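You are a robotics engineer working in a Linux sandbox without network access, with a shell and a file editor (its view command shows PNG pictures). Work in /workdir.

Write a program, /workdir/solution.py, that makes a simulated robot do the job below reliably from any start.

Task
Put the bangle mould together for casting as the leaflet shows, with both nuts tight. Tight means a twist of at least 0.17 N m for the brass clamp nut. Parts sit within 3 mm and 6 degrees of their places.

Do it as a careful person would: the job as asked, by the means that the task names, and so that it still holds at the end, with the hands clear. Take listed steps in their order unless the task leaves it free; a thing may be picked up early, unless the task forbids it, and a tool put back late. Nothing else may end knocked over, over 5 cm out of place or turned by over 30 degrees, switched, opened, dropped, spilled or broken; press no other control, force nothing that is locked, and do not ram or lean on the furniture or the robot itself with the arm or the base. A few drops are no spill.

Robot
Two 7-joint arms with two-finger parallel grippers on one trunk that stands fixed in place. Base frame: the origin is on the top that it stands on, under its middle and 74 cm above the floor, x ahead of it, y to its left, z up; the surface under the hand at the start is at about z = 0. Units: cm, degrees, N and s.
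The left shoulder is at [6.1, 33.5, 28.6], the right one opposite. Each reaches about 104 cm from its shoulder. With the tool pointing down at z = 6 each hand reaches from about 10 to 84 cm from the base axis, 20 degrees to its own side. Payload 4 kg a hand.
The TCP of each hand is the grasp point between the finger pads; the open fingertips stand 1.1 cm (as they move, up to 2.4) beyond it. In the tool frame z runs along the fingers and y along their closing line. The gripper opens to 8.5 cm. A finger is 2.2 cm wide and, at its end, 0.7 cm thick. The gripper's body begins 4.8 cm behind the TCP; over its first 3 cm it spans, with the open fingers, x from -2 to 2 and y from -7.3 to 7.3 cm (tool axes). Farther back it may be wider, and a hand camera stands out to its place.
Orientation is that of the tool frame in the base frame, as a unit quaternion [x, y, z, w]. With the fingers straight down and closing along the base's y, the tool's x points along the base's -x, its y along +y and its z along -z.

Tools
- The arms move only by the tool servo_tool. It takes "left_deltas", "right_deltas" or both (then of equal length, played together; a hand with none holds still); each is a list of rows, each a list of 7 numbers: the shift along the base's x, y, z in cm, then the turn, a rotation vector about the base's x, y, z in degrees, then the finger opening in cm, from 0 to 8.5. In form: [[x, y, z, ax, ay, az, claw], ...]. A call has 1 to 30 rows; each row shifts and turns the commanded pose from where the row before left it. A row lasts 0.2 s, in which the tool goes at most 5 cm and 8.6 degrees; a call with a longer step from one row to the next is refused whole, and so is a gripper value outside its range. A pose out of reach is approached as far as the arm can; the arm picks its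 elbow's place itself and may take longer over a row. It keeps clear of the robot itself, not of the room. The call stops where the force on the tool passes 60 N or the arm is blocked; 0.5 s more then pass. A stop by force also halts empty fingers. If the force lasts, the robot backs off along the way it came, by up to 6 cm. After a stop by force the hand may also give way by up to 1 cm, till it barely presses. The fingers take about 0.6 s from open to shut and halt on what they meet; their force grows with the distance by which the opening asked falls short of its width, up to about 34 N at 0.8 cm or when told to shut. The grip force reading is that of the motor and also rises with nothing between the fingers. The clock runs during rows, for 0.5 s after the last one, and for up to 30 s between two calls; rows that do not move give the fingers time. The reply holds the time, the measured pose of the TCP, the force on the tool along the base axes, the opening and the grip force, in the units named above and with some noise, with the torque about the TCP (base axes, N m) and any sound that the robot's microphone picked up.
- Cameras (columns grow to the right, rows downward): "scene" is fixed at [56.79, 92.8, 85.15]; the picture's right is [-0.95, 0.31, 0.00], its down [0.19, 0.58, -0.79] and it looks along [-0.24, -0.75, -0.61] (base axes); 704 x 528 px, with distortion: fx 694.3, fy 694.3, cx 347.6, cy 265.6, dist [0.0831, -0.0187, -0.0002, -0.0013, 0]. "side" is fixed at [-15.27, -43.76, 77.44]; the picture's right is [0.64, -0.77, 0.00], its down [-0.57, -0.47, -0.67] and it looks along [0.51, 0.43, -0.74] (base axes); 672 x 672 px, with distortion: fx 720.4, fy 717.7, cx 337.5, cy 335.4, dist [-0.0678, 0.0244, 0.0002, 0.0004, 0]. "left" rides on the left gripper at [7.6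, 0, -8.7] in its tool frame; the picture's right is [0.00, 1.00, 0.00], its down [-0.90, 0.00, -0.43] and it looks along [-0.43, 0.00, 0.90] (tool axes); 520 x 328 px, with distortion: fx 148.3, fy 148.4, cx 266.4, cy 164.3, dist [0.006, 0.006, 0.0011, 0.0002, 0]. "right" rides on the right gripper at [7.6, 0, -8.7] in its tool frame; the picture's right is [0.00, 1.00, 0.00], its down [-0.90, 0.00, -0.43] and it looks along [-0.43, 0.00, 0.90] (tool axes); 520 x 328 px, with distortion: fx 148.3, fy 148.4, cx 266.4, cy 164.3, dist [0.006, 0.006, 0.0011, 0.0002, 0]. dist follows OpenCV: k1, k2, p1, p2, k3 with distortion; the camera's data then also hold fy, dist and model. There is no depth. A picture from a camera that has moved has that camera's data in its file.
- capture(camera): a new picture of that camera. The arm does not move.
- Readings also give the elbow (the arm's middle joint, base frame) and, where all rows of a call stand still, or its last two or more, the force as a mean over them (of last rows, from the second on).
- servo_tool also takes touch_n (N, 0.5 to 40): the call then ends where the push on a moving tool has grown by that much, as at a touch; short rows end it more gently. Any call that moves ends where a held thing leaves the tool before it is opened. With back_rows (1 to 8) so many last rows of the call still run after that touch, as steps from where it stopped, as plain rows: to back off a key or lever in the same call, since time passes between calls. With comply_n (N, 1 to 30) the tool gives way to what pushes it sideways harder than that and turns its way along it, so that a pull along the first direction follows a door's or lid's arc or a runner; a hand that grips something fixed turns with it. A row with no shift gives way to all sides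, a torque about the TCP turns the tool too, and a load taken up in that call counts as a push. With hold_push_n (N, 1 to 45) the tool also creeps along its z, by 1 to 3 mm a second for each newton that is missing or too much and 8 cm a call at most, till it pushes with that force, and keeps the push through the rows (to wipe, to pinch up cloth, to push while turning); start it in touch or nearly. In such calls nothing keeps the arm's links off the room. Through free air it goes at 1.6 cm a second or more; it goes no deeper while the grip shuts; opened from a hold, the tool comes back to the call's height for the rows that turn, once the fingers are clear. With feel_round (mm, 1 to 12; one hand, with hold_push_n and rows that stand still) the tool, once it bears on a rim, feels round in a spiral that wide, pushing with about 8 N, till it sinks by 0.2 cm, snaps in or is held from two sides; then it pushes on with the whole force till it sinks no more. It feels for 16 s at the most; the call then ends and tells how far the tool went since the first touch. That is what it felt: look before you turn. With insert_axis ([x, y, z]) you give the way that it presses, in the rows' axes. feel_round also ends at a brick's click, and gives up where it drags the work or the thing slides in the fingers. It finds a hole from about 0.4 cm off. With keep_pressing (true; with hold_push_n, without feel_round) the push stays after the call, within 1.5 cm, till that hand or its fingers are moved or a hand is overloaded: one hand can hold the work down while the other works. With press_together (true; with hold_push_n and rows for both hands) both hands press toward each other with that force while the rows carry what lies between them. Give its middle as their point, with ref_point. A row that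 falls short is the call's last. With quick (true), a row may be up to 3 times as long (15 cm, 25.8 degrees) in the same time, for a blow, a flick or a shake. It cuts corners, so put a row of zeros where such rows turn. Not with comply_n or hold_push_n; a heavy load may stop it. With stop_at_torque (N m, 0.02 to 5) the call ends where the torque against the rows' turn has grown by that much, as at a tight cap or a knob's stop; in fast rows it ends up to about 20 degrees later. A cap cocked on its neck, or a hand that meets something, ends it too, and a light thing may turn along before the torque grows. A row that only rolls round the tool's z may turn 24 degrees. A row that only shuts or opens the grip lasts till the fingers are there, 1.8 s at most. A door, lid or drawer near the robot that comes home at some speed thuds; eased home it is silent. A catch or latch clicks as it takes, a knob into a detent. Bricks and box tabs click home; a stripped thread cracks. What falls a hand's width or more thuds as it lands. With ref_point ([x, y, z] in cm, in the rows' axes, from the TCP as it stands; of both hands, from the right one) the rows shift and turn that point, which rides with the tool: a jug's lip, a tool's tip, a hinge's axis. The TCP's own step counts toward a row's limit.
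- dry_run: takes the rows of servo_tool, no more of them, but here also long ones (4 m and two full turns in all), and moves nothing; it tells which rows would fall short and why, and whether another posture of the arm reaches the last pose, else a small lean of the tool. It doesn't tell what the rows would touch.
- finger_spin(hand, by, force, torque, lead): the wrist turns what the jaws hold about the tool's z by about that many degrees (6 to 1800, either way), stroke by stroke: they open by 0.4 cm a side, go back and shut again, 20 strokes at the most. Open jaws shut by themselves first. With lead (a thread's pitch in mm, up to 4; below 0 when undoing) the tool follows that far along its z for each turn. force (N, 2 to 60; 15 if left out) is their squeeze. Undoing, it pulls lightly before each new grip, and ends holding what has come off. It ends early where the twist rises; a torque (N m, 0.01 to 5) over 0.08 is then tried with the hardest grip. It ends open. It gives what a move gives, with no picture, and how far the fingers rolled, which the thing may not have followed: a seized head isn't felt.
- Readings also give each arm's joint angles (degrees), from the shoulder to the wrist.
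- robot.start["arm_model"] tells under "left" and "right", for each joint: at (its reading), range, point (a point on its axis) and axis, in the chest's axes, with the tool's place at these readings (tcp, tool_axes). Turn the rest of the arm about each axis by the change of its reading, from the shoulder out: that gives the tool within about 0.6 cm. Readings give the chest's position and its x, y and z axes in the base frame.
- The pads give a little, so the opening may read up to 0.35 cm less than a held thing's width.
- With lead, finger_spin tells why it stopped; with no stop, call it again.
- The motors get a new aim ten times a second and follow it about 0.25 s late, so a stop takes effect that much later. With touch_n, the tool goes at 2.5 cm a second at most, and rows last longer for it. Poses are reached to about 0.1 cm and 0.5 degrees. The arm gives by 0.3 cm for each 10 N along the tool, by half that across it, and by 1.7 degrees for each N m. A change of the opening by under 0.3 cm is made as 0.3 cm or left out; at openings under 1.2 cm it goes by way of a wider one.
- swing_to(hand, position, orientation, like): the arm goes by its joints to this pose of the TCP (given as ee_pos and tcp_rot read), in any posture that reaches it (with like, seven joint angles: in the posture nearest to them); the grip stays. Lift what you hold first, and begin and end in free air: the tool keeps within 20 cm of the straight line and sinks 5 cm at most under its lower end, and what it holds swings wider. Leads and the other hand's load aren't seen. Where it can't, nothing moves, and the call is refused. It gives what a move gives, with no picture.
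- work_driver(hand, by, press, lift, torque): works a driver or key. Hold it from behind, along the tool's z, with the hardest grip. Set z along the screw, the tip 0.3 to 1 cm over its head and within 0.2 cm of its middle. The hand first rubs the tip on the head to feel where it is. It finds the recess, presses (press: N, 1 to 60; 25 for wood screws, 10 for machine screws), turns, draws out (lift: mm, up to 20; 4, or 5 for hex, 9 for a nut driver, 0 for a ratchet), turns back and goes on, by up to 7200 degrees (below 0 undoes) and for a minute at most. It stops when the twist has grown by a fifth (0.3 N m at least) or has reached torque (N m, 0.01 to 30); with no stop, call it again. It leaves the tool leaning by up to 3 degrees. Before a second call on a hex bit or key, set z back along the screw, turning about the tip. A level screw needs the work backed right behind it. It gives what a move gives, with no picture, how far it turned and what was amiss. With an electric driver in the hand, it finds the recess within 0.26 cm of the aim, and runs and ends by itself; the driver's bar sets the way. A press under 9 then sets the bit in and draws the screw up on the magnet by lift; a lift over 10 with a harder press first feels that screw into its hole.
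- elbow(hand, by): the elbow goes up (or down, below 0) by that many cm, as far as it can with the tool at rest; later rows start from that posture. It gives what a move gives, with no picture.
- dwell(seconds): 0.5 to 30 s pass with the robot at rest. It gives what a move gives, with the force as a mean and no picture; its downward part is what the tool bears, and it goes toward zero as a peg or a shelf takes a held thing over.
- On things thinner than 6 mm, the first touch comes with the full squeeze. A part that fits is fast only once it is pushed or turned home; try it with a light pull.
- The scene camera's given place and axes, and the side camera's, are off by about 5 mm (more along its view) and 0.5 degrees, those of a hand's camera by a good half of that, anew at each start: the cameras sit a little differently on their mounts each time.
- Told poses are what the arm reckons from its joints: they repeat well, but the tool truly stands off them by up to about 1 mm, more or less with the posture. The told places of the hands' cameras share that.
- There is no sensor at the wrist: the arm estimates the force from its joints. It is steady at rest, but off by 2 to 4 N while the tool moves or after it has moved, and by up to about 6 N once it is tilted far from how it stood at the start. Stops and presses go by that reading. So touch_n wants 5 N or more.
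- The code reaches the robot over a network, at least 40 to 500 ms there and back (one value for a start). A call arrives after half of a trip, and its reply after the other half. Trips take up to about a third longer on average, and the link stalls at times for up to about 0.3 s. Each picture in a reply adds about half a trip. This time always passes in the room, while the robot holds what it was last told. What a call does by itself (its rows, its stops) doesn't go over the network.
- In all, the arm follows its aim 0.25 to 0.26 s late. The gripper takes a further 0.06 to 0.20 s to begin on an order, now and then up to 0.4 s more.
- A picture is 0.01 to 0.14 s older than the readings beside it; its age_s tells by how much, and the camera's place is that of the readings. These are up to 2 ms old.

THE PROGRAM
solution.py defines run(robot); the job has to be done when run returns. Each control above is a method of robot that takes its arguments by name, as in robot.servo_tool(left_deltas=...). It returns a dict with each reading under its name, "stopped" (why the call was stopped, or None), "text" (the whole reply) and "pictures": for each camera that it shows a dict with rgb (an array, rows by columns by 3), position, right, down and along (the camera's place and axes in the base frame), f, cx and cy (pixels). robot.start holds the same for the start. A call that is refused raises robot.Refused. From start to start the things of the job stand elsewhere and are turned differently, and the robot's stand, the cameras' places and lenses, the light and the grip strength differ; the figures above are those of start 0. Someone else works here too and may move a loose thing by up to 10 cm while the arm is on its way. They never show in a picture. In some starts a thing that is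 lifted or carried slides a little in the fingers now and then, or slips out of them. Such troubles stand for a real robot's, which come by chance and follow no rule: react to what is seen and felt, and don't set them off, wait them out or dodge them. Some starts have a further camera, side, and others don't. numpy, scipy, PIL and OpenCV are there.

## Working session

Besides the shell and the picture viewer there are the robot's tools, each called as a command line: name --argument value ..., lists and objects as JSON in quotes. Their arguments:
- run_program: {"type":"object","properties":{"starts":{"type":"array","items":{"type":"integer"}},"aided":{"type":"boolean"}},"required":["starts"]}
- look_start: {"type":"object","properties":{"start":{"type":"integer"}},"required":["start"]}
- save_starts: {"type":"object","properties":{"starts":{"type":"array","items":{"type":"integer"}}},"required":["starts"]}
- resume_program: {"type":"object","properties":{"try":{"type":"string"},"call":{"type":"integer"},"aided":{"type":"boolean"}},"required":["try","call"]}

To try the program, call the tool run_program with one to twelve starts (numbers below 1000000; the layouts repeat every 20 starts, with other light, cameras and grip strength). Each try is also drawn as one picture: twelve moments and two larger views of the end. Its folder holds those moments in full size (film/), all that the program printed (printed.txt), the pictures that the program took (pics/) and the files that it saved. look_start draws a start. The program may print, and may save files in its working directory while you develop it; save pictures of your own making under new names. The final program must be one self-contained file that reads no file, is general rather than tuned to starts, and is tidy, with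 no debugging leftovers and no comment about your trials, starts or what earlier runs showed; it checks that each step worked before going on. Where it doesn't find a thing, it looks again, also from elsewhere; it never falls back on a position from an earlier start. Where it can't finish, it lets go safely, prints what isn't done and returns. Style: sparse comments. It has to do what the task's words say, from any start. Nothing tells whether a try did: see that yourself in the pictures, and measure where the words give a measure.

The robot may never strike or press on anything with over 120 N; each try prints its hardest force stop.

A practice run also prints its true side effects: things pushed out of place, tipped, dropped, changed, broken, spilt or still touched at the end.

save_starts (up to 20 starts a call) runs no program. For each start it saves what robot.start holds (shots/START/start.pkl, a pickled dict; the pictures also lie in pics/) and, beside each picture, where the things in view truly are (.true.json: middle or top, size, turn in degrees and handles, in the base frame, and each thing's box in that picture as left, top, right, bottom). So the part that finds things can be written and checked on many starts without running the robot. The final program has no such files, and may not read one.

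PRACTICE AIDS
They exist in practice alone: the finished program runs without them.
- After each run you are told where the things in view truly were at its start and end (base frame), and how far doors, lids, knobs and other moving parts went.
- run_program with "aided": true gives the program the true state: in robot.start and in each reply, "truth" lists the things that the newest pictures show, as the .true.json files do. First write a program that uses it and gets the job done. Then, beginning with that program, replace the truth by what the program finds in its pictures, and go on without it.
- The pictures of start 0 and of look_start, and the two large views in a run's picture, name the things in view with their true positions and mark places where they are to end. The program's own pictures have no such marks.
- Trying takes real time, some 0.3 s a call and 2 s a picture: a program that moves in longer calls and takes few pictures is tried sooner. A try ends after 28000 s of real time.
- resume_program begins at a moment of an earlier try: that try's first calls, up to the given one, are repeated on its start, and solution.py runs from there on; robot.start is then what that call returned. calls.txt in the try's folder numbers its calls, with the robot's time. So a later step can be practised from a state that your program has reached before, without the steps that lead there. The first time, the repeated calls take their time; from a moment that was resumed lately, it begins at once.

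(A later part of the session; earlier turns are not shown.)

```bash
cd /workdir && ls -la . src w && wc -l src/* && cat src/a_motion.py
```

```text
.:
total 104
drwxr-xr-x  9 agent agent  4096 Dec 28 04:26 .
drwxr-xr-x 22 root  root   4096 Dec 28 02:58 ..
drwxr-xr-x  2 agent agent  4096 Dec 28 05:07 __pycache__
drwxr-xr-x  2 agent agent  4096 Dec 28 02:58 pics
drwxr-xr-x 48 agent agent  4096 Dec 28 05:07 runs
drwxr-xr-x 22 agent agent  4096 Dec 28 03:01 shots
-rw-r--r--  1 agent agent 67961 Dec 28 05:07 solution.py
drwxr-xr-x  2 agent agent  4096 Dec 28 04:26 src
drwxr-xr-x  3 agent agent  4096 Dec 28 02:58 start0
drwxr-xr-x  2 agent agent  4096 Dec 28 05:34 w

src:
total 88
drwxr-xr-x 2 agent agent  4096 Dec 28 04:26 .
drwxr-xr-x 9 agent agent  4096 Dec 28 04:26 ..
-rw-r--r-- 1 agent agent  8426 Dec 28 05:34 a_motion.py
-rw-r--r-- 1 agent agent 12141 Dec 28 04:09 b_vision.py
-rw-r--r-- 1 agent agent  7639 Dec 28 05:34 c_parts.py
-rw-r--r-- 1 agent agent  8610 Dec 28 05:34 d_plan.py
-rw-r--r-- 1 agent agent  8760 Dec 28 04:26 e_find.py
-rw-r--r-- 1 agent agent 24247 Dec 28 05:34 f_job.py

w:
total 25040
drwxr-xr-x 2 agent agent    4096 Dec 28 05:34 .
drwxr-xr-x 9 agent agent    4096 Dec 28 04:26 ..
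-rw-r--r-- 1 agent agent  677262 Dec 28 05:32 a.png
-rw-r--r-- 1 agent agent 1417640 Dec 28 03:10 b.png
-rwxr-xr-x 1 agent agent     214 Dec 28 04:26 build.sh
-rw-r--r-- 1 agent agent 4364439 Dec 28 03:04 c.png
-rw-r--r-- 1 agent agent 5217259 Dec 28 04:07 col.pkl
-rw-r--r-- 1 agent agent    1612 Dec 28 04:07 dbg.py
-rw-r--r-- 1 agent agent     347 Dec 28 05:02 ed.py
-rw-r--r-- 1 agent agent    3620 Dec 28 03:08 head.py
-rw-r--r-- 1 agent agent   38541 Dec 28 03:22 layouts.pkl
-rw-r--r-- 1 agent agent     293 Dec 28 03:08 m003.pkl
-rw-r--r-- 1 agent agent 2985741 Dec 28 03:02 m_scene0.png
-rw-r--r-- 1 agent agent 3016283 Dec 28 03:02 m_scene1.png
-rw-r--r-- 1 agent agent 3747338 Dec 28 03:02 m_side0.png
-rw-r--r-- 1 agent agent 3919422 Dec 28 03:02 m_side1.png
-rw-r--r-- 1 agent agent     846 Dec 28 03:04 mont.py
-rwxr-xr-x 1 agent agent     168 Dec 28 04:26 n.sh
-rw-r--r-- 1 agent agent      39 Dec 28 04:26 nospin.py
-rw-r--r-- 1 agent agent     712 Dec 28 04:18 o1.txt
-rw-r--r-- 1 agent agent     709 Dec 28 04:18 o2.txt
-rw-r--r-- 1 agent agent    4756 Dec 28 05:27 off.py
-rwxr-xr-x 1 agent agent     292 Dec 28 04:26 p.sh
-rw-r--r-- 1 agent agent    1400 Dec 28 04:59 replay.py
-rwxr-xr-x 1 agent agent     944 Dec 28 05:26 s.sh
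-rw-r--r-- 1 agent agent   14179 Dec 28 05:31 states.pkl
-rw-r--r-- 1 agent agent     281 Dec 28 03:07 t1.py
-rw-r--r-- 1 agent agent    1069 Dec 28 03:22 t10.py
-rw-r--r-- 1 agent agent    1971 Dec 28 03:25 t11.py
-rw-r--r-- 1 agent agent     428 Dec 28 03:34 t12.py
-rw-r--r-- 1 agent agent     106 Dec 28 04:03 t13.py
-rw-r--r-- 1 agent agent     187 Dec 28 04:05 t14.py
-rw-r--r-- 1 agent agent    1853 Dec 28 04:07 t15.py
-rw-r--r-- 1 agent agent     179 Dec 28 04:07 t16.py
-rw-r--r-- 1 agent agent     440 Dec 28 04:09 t17.py
-rw-r--r-- 1 agent agent    1168 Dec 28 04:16 t18.py
-rw-r--r-- 1 agent agent     399 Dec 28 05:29 t19.py
-rw-r--r-- 1 agent agent    1921 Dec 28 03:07 t2.py
-rw-r--r-- 1 agent agent    1308 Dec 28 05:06 t20.py
-rw-r--r-- 1 agent agent    1340 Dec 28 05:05 t21.py
-rw-r--r-- 1 agent agent     558 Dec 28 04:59 t22.py
-rw-r--r-- 1 agent agent     584 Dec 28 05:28 t23.py
-rw-r--r-- 1 agent agent     335 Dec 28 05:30 t24.py
-rw-r--r-- 1 agent agent    1447 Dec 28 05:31 t25.py
-rw-r--r-- 1 agent agent    1143 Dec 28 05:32 t26.py
-rw-r--r-- 1 agent agent     867 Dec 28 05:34 t27.py
-rw-r--r-- 1 agent agent     223 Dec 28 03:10 t3.py
-rw-r--r-- 1 agent agent    2008 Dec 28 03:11 t4.py
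-rw-r--r-- 1 agent agent     954 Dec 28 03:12 t5.py
-rw-r--r-- 1 agent agent     305 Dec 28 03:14 t6.py
-rw-r--r-- 1 agent agent     725 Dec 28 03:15 t7.py
-rw-r--r-- 1 agent agent    1273 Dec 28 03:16 t8.py
-rw-r--r-- 1 agent agent    2679 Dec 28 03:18 t9.py
-rw-r--r-- 1 agent agent     644 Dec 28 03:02 tab.py
-rw-r--r-- 1 agent agent    5380 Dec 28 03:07 vis.py
-rw-r--r-- 1 agent agent    1647 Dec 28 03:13 x3.py
-rw-r--r-- 1 agent agent    7328 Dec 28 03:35 x4.py
-rw-r--r-- 1 agent agent     989 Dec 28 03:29 x5.py
-rw-r--r-- 1 agent agent     736 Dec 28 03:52 x6.py
-rw-r--r-- 1 agent agent    7032 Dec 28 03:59 x7.py
-rw-r--r-- 1 agent agent     409 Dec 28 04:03 x8.py
  194 src/a_motion.py
  240 src/b_vision.py
  156 src/c_parts.py
  164 src/d_plan.py
  162 src/e_find.py
  492 src/f_job.py
 1408 total
import contextlib
import copy
import itertools

import cv2
import numpy as np
from scipy.ndimage import gaussian_filter1d
from scipy.spatial.transform import Rotation as Rot

UP = np.array([0.0, 0.0, 1.0])


class Trouble(Exception):
    """A step did not work out."""


class Refusal(Trouble):
    """The robot would not do what it was asked, and nothing moved."""


# ---------------------------------------------------------------- geometry

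def wrap(angle):
    return (angle + 180.0) % 360.0 - 180.0


def unit(v):
    return v / np.maximum(np.linalg.norm(v, axis=-1, keepdims=True), 1e-9)


def heading(angle):
    return np.array([np.cos(np.radians(angle)), np.sin(np.radians(angle)), 0.0])


def bearing(v):
    return np.degrees(np.arctan2(v[1], v[0]))


def turn(vector):
    return Rot.from_rotvec(np.radians(vector)).as_matrix()


def frame(yaw, lean):
    """Tool axes: fingers down, camera looking along yaw, tips swung that way by lean."""
    cy, sy, cl, sl = (f(np.radians(a)) for a in (yaw, lean) for f in (np.cos, np.sin))
    x = np.stack([-cy * cl, -sy * cl, -sl], -1)
    y = np.stack([-sy, cy, 0 * cy], -1)
    z = np.stack([cy * sl, sy * sl, -cl], -1)
    return np.stack([x, y, z], -1)


def tip_reach(opening):
    """How far the fingertips stand beyond the TCP."""
    return np.sqrt(5.72 ** 2 - (opening / 2 - 0.55) ** 2) - 3.26


def strain(joints):
    """How awkward rows of joint angles are; inf past the safe limits."""
    used = abs(joints) / [150, 110, 165, 142, 150, 112, 162]
    cost = (used ** 8).sum(1) + abs(joints[:, 2]) / 25 + abs(joints[:, 4]) / 90
    return np.where((used.max(1) > 1) | (joints[:, 3] < 30), np.inf, cost)


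def raised(pose, by):
    return np.asarray(pose, float) + [0, 0, by, 0, 0]


# ---------------------------------------------------------------- arms

class Arm:
    """One arm. A pose is (x, y, z, yaw, lean)."""

    def __init__(self, robot, side):
        self.robot, self.side = robot, side
        self.sign = 1 if side == 'left' else -1
        model, chest = robot.start['arm_model'][side], np.array(robot.start['chest position'])
        self.zero = np.array(model['at'])
        self.points, self.axes = np.array(model['point']) + chest, unit(np.array(model['axis']))
        self.tcp = np.array(model['tcp']) + chest
        self.tool = Rot.from_matrix(np.array(model['tool_axes']).T).as_matrix()
        self.shoulder = self.points[0] * [1, 1, 0]
        self.claw, self.load = 8.5, None
        self.mount, self.calibrated = np.zeros(6), False
        self.read(robot.start)
        self.aim = self.pose

    def read(self, reply):
        def get(name):
            return np.array(reply[f'{self.side}_{name}'], float)
        self.p, self.R = get('ee_pos'), Rot.from_quat(get('tcp_rot')).as_matrix()
        self.joints, self.force, self.torque = get('joint angles'), get('contact_force'), get('wrist_torque')
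        self.opening, self.squeeze = float(get('gripper_width')), float(get('grip_force'))
        yaw = wrap(bearing(self.R[:, 1]) - 90)
        lean = np.degrees(np.arctan2(self.R[:, 2] @ heading(yaw), -self.R[2, 2]))
        self.pose = np.r_[self.p, yaw, lean]
        return reply

    def chain(self, joints):
        """TCP, tool axes, joint points and joint axes for rows of joint angles."""
        R, t = np.tile(np.eye(3), (len(joints), 1, 1)), np.zeros((len(joints), 3))
        points, axes = [], []
        for point, axis, change in zip(self.points, self.axes, (joints - self.zero).T):
            points.append(R @ point + t)
            axes.append(R @ axis)
            R = R @ turn(change[:, None] * axis)
            t = points[-1] - R @ point
        return R @ self.tcp + t, R @ self.tool, np.stack(points, 1), np.stack(axes, 1)

    def advance(self, joints, poses, free=1.0):
        """One least-motion step of the joints toward the poses, as the arm itself takes it."""
        p, R, points, axes = self.chain(joints)
        wanted = frame(poses[:, 3], poses[:, 4])
        error = np.c_[poses[:, :3] - p, 30 * Rot.from_matrix(wanted @ R.transpose(0, 2, 1)).as_rotvec()]
        J = np.concatenate([np.cross(axes, p[:, None] - points), 30 * axes], 2) * np.reshape(free, (-1, 1))
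        step = np.degrees(J @ np.linalg.solve(J.transpose(0, 2, 1) @ J + np.eye(6), error[..., None]))[..., 0]
        return joints + step / np.maximum(1, abs(step).max(1, keepdims=True) / 25)

    def reach(self, poses, joints):
        """Joint angles for the poses, near the given ones and with the same swivel of the elbow."""
        poses = np.atleast_2d(poses)
        joints = np.broadcast_to(joints, (len(poses), 7))
        for _ in range(16):
            joints = self.advance(joints, poses, [1, 1, 0, 1, 1, 1, 1])
        p, R = self.chain(joints)[:2]
        miss = abs(p - poses[:, :3]).max(1) + 30 * abs(R - frame(poses[:, 3], poses[:, 4])).max((1, 2))
        return np.where(miss[:, None] < 0.3, wrap(joints), 180.0)

    def postures(self, poses):
        """Six postures for each pose: three swivels of the elbow and the wrist either way round."""
        poses = np.repeat(poses, 3, 0)
        toward = bearing((poses[:, :3] - 31 * frame(poses[:, 3], poses[:, 4])[:, :, 2] - self.shoulder).T)
        joints = np.tile([[0.0, 20, swivel, 115, 0, 45, 0] for swivel in (0, 25, -25)], (len(poses) // 3, 1))
        joints[:, 0], joints[:, 6] = -self.sign * toward, 180 - self.sign * (poses[:, 3] - toward)
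        joints = self.reach(poses, joints)
        return np.stack([joints, wrap(joints * [1, 1, 1, 1, 1, -1, 1] + [0, 0, 0, 0, 180, 0, 180])], 1).reshape(-1, 7)

    def call(self, control, **arguments):
        """Use a control of the robot; gives the reason if it was stopped."""
        try:
            return self.read(getattr(self.robot, control)(**arguments))['stopped']
        except self.robot.Refused as refusal:
            raise Refusal(f'the {self.side} arm refused: {refusal}') from None

    def halt(self, why):
        self.aim = self.pose
        raise Trouble(f'the {self.side} arm: {why}')

    def swing(self, pose, joints):
        orientation = Rot.from_matrix(frame(pose[3], pose[4])).as_quat().tolist()
        stopped = self.call('swing_to', hand=self.side, position=pose[:3].tolist(), orientation=orientation,
                            like=joints.tolist())
        if stopped or np.linalg.norm(self.p - pose[:3]) > 1:
            self.halt(stopped or 'fell short')
        self.aim = np.array(pose, float)

    def play(self, rows, **options):
        """Run the rows; tells whether they ended at a touch."""
        for first in range(0, len(rows), 30):
            chunk = np.array(rows[first:first + 30], float).tolist()
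            stopped = self.call('servo_tool', **{f'{self.side}_deltas': chunk}, **options)
            if stopped and (not options or 'measured' in stopped):
                self.halt(stopped)
            if stopped:
                return True
        return False

    def still(self, count):
        return [[0, 0, 0, 0, 0, 0, self.claw]] * count

    def go(self, pose, step=3.5, **options):
        """Go straight from the commanded pose to this one; tells whether that ended at a touch."""
        span = np.r_[pose[:3] - self.aim[:3], wrap(pose[3:] - self.aim[3:])]
        count = int(max(np.linalg.norm(span[:3]) / step, np.linalg.norm(span[3:]) / 7)) + 1
        frames = frame(*np.linspace(self.aim[3:], self.aim[3:] + span[3:], count + 1).T)
        frames[0] = self.R if self.aim is self.pose else frames[0]
        turns = Rot.from_matrix(frames[1:] @ frames[:-1].transpose(0, 2, 1)).as_rotvec(degrees=True)
        if self.play([[*span[:3] / count, *by, self.claw] for by in turns] + self.still(1), **options):
            self.aim = self.aim + span * ((self.p - self.aim[:3]) @ span[:3]) / max(span[:3] @ span[:3], 1e-6)
            return True
        if np.linalg.norm(self.p - pose[:3]) > 0.8:
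            self.halt('fell short')
        self.aim = np.array(pose, float)
        return False

    def lower(self, pose, step):
        """Go down to the pose, or till something bears the tool; gives the height left to go."""
        return max(0.01, self.p[2] - pose[2]) if self.go(pose, step, touch_n=7) else 0.0

    def grip(self, opening):
        self.claw = float(np.clip(opening, 0, 8.5))
        self.play(self.still(3))

    def holds(self, width):
        return self.squeeze > 6 and -0.4 < self.opening - width < 0.6
```

```bash
cd /workdir && cat src/c_parts.py src/d_plan.py
```

```text
# ---------------------------------------------------------------- the parts, each with its origin at its foot

STUD, STUD_TOP, BASE_TOP, PLATE_TOP = 4.9, 5.0, 1.2, 4.0
VENT_PORT, CONE_PORT = np.array([0, -3.43, 0.8]), np.array([0, 3.45, 0.8])


def drum(radius, low, high, x=0.0):
    levels = np.linspace(low, high, int((high - low) / 0.8) + 2)
    return np.concatenate([arc([x, 0, z], radius, int(6 + 6 * radius))[0] for z in levels])


def slab(corners, low, high):
    edge = joined([line([*a, 0], [*b, 0], 0) for a, b in zip(corners, corners[1:] + corners[:1])])[0][::2]
    edge = np.r_[edge, np.c_[corners, np.zeros(len(corners))]]
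    return np.r_[edge + low * UP, edge + high * UP]


def block(x0, x1, y0, y1, low, high):
    return slab([(x0, y0), (x1, y0), (x1, y1), (x0, y1)], low, high)


class Kind:
    """A kind of part: its colour, its edges, its bulk as convex pieces, and where and how deep the fingers take it."""

    def __init__(self, name, colour, shape, bulk, hold=(0, 0, 0), width=0.0, depth=0.0):
        self.name, self.colour, self.shape, self.bulk = name, colour, shape, bulk
        self.points = np.concatenate(bulk)
        self.middle, self.big = self.points.mean(0), np.ptp(self.points[:, 1]) > 5
        self.hold, self.width, self.depth = np.array(hold, float), width, depth
        self.round, self.opening = isinstance(shape, Turned), width + 1.2


SHELL_SIDE = [(0, 3.77), (0, 4.7), (4.4, 4.7), (5.8, 3.3), (5.8, 0)]

BASE = Kind('base', lambda v: (v.blue > -0.06) & (abs(v.red) < 0.15),
            Flat(rectangle(7, 5.2, 1.05), channels=[[1, 0, -1]]),
            [block(-7, 7, -5.2, 5.2, 0, BASE_TOP)] + [drum(0.25, BASE_TOP, STUD_TOP, s * STUD) for s in (-1, 1)])
CORE = Kind('core', lambda v: (v.light > 1) & (v.blue > -0.12) & (abs(v.red) < 0.1),
            Turned([(3.12, 0), (3.12, 2), (0.76, 2.001), (0.76, 5.15), (0.65, 5.3)], [(3.12, 2)]),
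            [np.r_[drum(3.15, 0, 2), drum(2, 2, 2)], drum(0.78, 2, 5.3)], (0, 0, 5.3), 1.55, 2.4)
SHELL = Kind('half shell', lambda v: (v.red > 0.1) & (v.blue > -0.03),
             Flat([line((a[0], s * a[1], 2), (b[0], s * b[1], 2)) for s in (-1, 1)
                   for a, b in zip(SHELL_SIDE, SHELL_SIDE[1:])]
                  + [arc([0, 0, 2], 3.77, 30, -86, 86), arc([STUD, 0, 2], 0.3, 10)]),
             [slab([(x, s * y) for x, y in piece], 0, 2) for s in (-1, 1)
              for piece in ([(0, 3.77), (0, 4.7), (4.4, 4.7), (2.3, 3)], [(2.3, 3), (4.4, 4.7), (5.8, 3.3), (5.8, 0), (3.77, 0)])],
             (4.7, 0, 2), 2.2, 1.15)
PLATE = Kind('plate', lambda v: (v.red < -0.15) & (v.blue > 0.17),
             Flat(rectangle(5.8, 4.7, 0.8) + [arc([x, y, 0.8], r, 10) for x, y, r in (
                 (0, 0, 0.8), (STUD, 0, 0.3), (-STUD, 0, 0.3), (0, CONE_PORT[1], 0.36), (0, VENT_PORT[1], 0.22))]),
             [block(-5.8, 5.8, -4.7, 4.7, 0, 0.8)] + [block(x - 0.3, x + 0.3, -2.3, 2.3, 0.8, 2.2) for x in (-2.2, 2.2)],
             (0, 0, 2.2), 5.0, 1.1)
NUT = Kind('nut', lambda v: (v.blue < -0.6) & (v.red > -0.1) & (v.red < 0.15 - 0.27 * v.blue),
           Turned([(0.77, 0), (0.77, 1.38), (1.18, 1.4), (1.18, 2.5), (1.08, 2.6)], [(0.3, 2.6)]),
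           [drum(0.77, 0, 1.4), drum(1.18, 1.4, 2.6)], (0, 0, 2.6), 2.36, 1.0)
VENT = Kind('vent tube', lambda v: (v.red < -0.25) & (v.blue < -0.05),
            Turned([(0.2, 0), (0.24, 0.05), (0.24, 0.72), (0.6, 0.721), (0.6, 4)]),
            [drum(0.24, 0, 0.72), drum(0.6, 0.72, 4)], (0, 0, 4), 1.2, 1.7)
CONE = Kind('pouring cone', lambda v: (v.blue < -0.2) & (v.red > 0.42) & (v.red > 0.2 - 0.27 * v.blue),
            Turned([(0.36, 0), (0.41, 0.07), (0.41, 0.74), (0.76, 0.741), (0.76, 2), (1.51, 3.25), (1.51, 4.2)],
                   [(1.3, 4.2)]),
            [drum(0.41, 0, 0.74), drum(0.76, 0.74, 2), np.r_[drum(0.76, 2, 2), drum(1.51, 3.25, 4.2)]],
            (0, 0, 4.2), 3.02, 1.4)


class Part(Body):
    def __init__(self, kind, p, R):
        super().__init__(kind.shape, p, R)
        self.kind, self.fitted, self.shifted = kind, kind is BASE, False

    @property
    def level(self):
        return self.R[2, 2] > 0.9999

    @property
    def upright(self):
        return self.R[2, 2] > 0.9

    @property
    def middle(self):
        return self.at(self.kind.middle)

    @property
    def heights(self):
        return self.at(self.kind.points)[:, 2]

    def hulls(self):
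        return [self.at(piece) for piece in self.kind.bulk]

    def handle(self):
        """The point at which the part is taken, and how far below it the fingertips go."""
        if self.upright or not self.kind.round:
            return self.at(self.kind.hold), self.kind.depth
        point = self.at(self.kind.hold - min(self.kind.depth / 1.7, 1.0) * UP)
        return point, min(1.1, point[2] - self.heights.min() - 0.15)

    def grips(self, yaws, lean):
        """Tool poses that take the part between the ends of the pads."""
        point, depth = self.handle()
        R, side = frame(yaws, 0 * yaws + lean), 1.0 if lean > 0 else -1.0
        inward = side * frame(yaws, 0 * yaws)[:, :, 0] * max(0.0, 1.1 - 1.5 * np.sin(np.radians(abs(lean))))
        corner = point - depth * UP + inward
        return np.c_[corner - R @ [1.1 * side, 0, tip_reach(self.kind.width)], yaws, 0 * yaws + lean]


class Load:
    """A part as the jaws hold and square it: its pose in the tool's axes."""

    def __init__(self, part, tool_p, tool_R):
        self.part, self.kind, self.seen, self.sure = part, part.kind, None, part.level
        self.upright, self.origin = part.upright or self.kind.big, np.r_[part.middle[:2], part.heights.min()]
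        self.pinch = self.kind.hold - self.kind.depth / 2 * UP
        R = tool_R.T @ part.R
        axis, across = unit(R[:, 2] * [1, 0, 1]), np.array([0, 1.0 if R[1, 0] > 0 else -1.0, 0])
        self.R = np.c_[across, np.cross(axis, across), axis]
        self.p = (part.at(self.pinch) - tool_p) @ tool_R * [1, 0, 1] - self.R @ self.pinch

    @property
    def points(self):
        return self.p + self.kind.points @ self.R.T

    @property
    def lean(self):
        """The tool's lean at which the part stands upright."""
        return np.degrees(np.arctan2(-self.R[0, 2], -self.R[2, 2]))

    def follow(self, tool_p, tool_R):
        self.part.p, self.part.R = tool_p + tool_R @ self.p, tool_R @ self.R

    def yaw_for(self, part_yaw):
        return part_yaw - 90 * self.R[1, 0]

    def over(self, place, yaws):
        """Tool poses that stand the part at the place."""
        yaws = np.atleast_1d(yaws)
        leans = np.full(len(yaws), self.lean)
        return np.c_[place - frame(yaws, leans) @ self.p, yaws, leans]

    def laid(self, spot, yaws):
        """Tool poses that put the part down at the spot: upright if it is big or was so, or else on its side."""
        leans = np.full(len(yaws), self.lean if self.upright else self.lean - 90 * np.sign(self.lean))
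        points = self.points @ frame(yaws, leans).transpose(0, 2, 1)
        return np.c_[spot[:2] - points.mean(1)[:, :2], spot[2] - points[..., 2].min(1), yaws, leans]


def hand_boxes(opening):
    """Lower and upper corners of boxes round one half of the hand, in its own axes; the pads come first."""
    half, tip = opening / 2, tip_reach(opening)
    return np.array([[(-1.1, half, tip - 0.8), (1.1, half + 1, tip)],
                     [(-1.1, half, tip - 3.8), (1.1, half + 1.45, tip - 0.8)],
                     [(-1.9, half, -4.8), (1.9, half + 2.6, tip - 3.8)],
                     [(-2, -1, -8.5), (2, 7.3, -3.5)],
                     [(6.8, -1, -12), (10.2, 2, -8.5)],
                     [(-5.8, -1, -19), (8.2, 5, -8.5)]])


# ---------------------------------------------------------------- getting about

EVERY_WAY = np.arange(0, 360, 15.0)


class Bench:
    """The two arms and the parts between them."""

    def __init__(self, robot):
        self.robot = robot
        self.arms = [Arm(robot, 'left'), Arm(robot, 'right')]
        self.parts, self.blocked, self.vacated = [], [], []
        self.front, self.sides = 38.0, 46.0

    def other(self, arm):
        return self.arms[1 - self.arms.index(arm)]

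    def rest(self, arm):
        pose = np.array([[28, 34 * arm.sign, 25, 180, 0]], float)
        return pose[0], arm.postures(pose)[0]

    def links(self, arm, joints):
        p, R, points, _ = arm.chain(joints)
        shoulder, elbow, wrist = points[:, 1:2], points[:, 3:4], points[:, 5:6]
        steps = np.linspace(0, 1, 5)[:, None]
        return np.concatenate([(shoulder + elbow) / 2, elbow + (wrist - elbow) * steps,
                               wrist + (p[:, None] - wrist) * steps[1:3] * 0.8], 1)

    def clearance(self, arm, joints, opening, skip=None, load=None):
        """The least gap that rows of joint angles leave to the parts and the room."""
        p, R = arm.chain(joints)[:2]
        boxes = hand_boxes(opening)
        corners = np.concatenate([box(b[:, 0], (b[1, 1], -b[1, 1]), b[:, 2]) for b in boxes])
        if load is not None:
            boxes = np.r_[boxes, [[load.min(0), [load[:, 0].max(), abs(load[:, 1]).max(), load[:, 2].max()]]]]
        hand = p[:, None] + corners @ R.transpose(0, 2, 1)
        body = np.concatenate([hand, self.links(arm, joints)], 1)
        thick = np.r_[np.zeros(len(corners)), np.full(body.shape[1] - len(corners), 5.0)]
        x, y, z = body.transpose(2, 0, 1)
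        idle = self.other(arm)
        pose, parked = self.rest(idle)
        beside = np.r_[self.links(idle, parked[None])[0], [pose[:3] + 4 * UP, pose[:3] + 10 * UP]]
        gaps = [0.9 * (self.front + np.minimum(z, 35) / 2 - x) - thick, self.sides - abs(y) - thick,
                np.hypot(x, y) - 10 - thick, (z - thick - 2)[:, 16:],
                np.hypot(hand[..., 0] - 6, abs(hand[..., 1]) - 33) - 6.5,
                np.linalg.norm(body[:, :, None] - beside, axis=3).min(2) - 10 - thick]
        near = [part.at(part.kind.points) for part in self.parts if part is not skip]
        if near:
            local = (np.concatenate(near) - p[:, None]) @ R
            local[..., 1] = abs(local[..., 1])
            for low, high in boxes:
                gaps.append(np.linalg.norm(local - np.clip(local, low, high), axis=2))
        return np.min([gap.min(1) for gap in gaps], 0)

    def choose(self, arm, poses, opening, skip, extra=0.0, load=None):
        """The cost, pose and joint angles of the best of the poses."""
        joints = arm.postures(poses)
        cost = strain(joints) + np.repeat(np.broadcast_to(extra, len(poses)), 6)
        able = np.flatnonzero(np.isfinite(cost))
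        if len(able):
            gap = self.clearance(arm, joints[able], opening, skip, load)
            cost[able] += np.where(gap < 0.1, np.inf, 3 * np.maximum(0, 1.5 - gap))
        best = cost.argmin()
        return cost[best], poses[best // 6], joints[best]

    def lowest(self, arm, p, R):
        """The least height of the fingertips and the load at rows of tool poses."""
        points = np.r_[box((-1.1, 1.1), (0,), (2.5,)), arm.load.points if arm.load else np.zeros((0, 3))]
        return (p[:, 2] + points @ R[:, 2].T).min()

    def leg(self, arm, start, end):
        """The clearance and the raised ends (poses, joint angles) of the best swing between two stances."""
        held, load = (arm.load.part, arm.load.points) if arm.load else (None, None)
        best = (-np.inf,)
        for height in (9, 10, 11, 12, 14, 16, 19, 22, 26, 30, 35):
            ends = np.array([raised(pose, max(0, height - pose[2])) for pose, _ in (start, end)])
            angles = arm.reach(ends, np.array([start[1], end[1]]))
            if abs(angles).max() < 175:
                path = np.linspace(*angles, 25)
                p, R = arm.chain(path)[:2]
                way = unit(p[-1] - p[0])
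                stray = np.linalg.norm(p - p[0] - np.outer((p - p[0]) @ way, way), axis=1).max()
                gap = min(1.5, self.clearance(arm, path, arm.opening, held, load).min(), self.lowest(arm, p, R) - 5,
                          19 - stray, p[:, 2].min() - ends[:, 2].min() + 5)
                best = max(best, (gap - height / 50, ends, angles[1]), key=lambda option: option[0])
                if gap == 1.5:
                    break
        return best

    def routes(self, arm, end):
        """Series of swings to a stance, the clearest first: direct, or by way of a stance in the open."""
        start = arm.aim, arm.joints
        routes = [[self.leg(arm, start, end)]]
        if routes[0][0][0] > 0:
            yield routes.pop()
        for pose in np.array([[28, y * arm.sign, 22, yaw, 0] for y in (5, 22) for yaw in (0, 90, 180, 270)], float):
            for joints in arm.postures(pose[None])[:2]:
                if np.isfinite(strain(joints[None])):
                    routes.append([self.leg(arm, start, (pose, joints)), self.leg(arm, (pose, joints), end)])
        rated = [(min(leg[0] for leg in route) - 0.3 * len(route), route) for route in routes]
        yield from (route for gap, route in sorted(rated, key=lambda option: -option[0])[:4] if gap > -4)

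    def travel(self, arm, pose, joints):
        """Go up, swing over as low as is safe, and come down at the pose."""
        if not np.array_equal(pose, self.rest(arm)[0]):
            self.park(self.other(arm))
        for route in self.routes(arm, (pose, joints)):
            note('   route', *[f'{leg[0]:.1f} z{leg[1][1, 2]:.0f}' for leg in route])
            for count, (_, ends, angles) in enumerate(route):
                if abs(ends[0, 2] - arm.p[2]) > 0.2:
                    arm.go(ends[0])
                try:
                    arm.swing(ends[1], angles)
                except Refusal:
                    if count:
                        raise
                    break
            else:
                if ends[1, 2] > pose[2] + 0.2:
                    arm.go(pose)
                return
        raise Trouble(f'the {arm.side} arm has no clear way')

    def park(self, arm):
        pose, joints = self.rest(arm)
        if np.linalg.norm(arm.p - pose[:3]) > 2 or abs(arm.joints - joints).max() > 30:
            self.travel(arm, pose, joints)

    def plan(self, part, seat):
        """The cost, hand, grip and joint angles that serve best for carrying the part to the seat."""
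        kind, best = part.kind, (np.inf,)
        lying = kind.round and abs(part.R[2, 2]) < 0.9
        if kind.round and not lying:
            groups = [EVERY_WAY]
        else:
            groups = (bearing(part.R[:, 2]) if lying else part.yaw + 90) + np.array([[0.0], [180.0]])
        ideal = 0 if part.upright or not kind.round or (lying and not seat) else -40
        for lean in sorted(np.arange(-55, 56, 5.0), key=lambda lean: abs(lean + 0.1 - ideal)):
            slant = abs(lean - ideal) / 15 if ideal else abs(lean) / 8 + 2 * bool(lean)
            if slant > best[0] or (abs(lean) > 40 and part.upright):
                break
            for arm, yaws in itertools.product(self.arms, groups):
                grips = part.grips(yaws, lean)
                tried = sum(6.0 * (np.linalg.norm(grips[:, :2] - pose[:2], axis=1) < 4)
                            * (abs((frame(*grips[:, 3:].T) * frame(*pose[3:])).sum(1))[:, 1:] > [0.9, 0.97]).all(1)
                            for pose in self.blocked)
                cost, grip, joints = self.choose(arm, grips, kind.opening, part, tried)
                cost += slant + max(0.0, -arm.sign * part.p[1]) / 4
                if cost < best[0]:
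                    cost += self.landing(arm, Load(part, grip[:3], frame(*grip[3:])), seat)[0]
                if cost < best[0]:
                    best = (cost, arm, grip, joints)
        return best

    def landing(self, arm, load, seat, yaws=EVERY_WAY):
        """The cost, pose and joint angles for bringing the load to a seat or, with none, to a free spot."""
        opening = load.kind.width + 0.6
        if seat:
            poses = load.over(seat.p + seat.short * UP, yaws if load.kind.round else load.yaw_for(seat.yaw))
            return self.choose(arm, poses, opening, load.part)
        poses = np.concatenate([load.laid(spot, yaws) for spot in self.vacated[-2:] or [load.origin]])
        return self.choose(arm, poses, opening, load.part, load=load.points)
```

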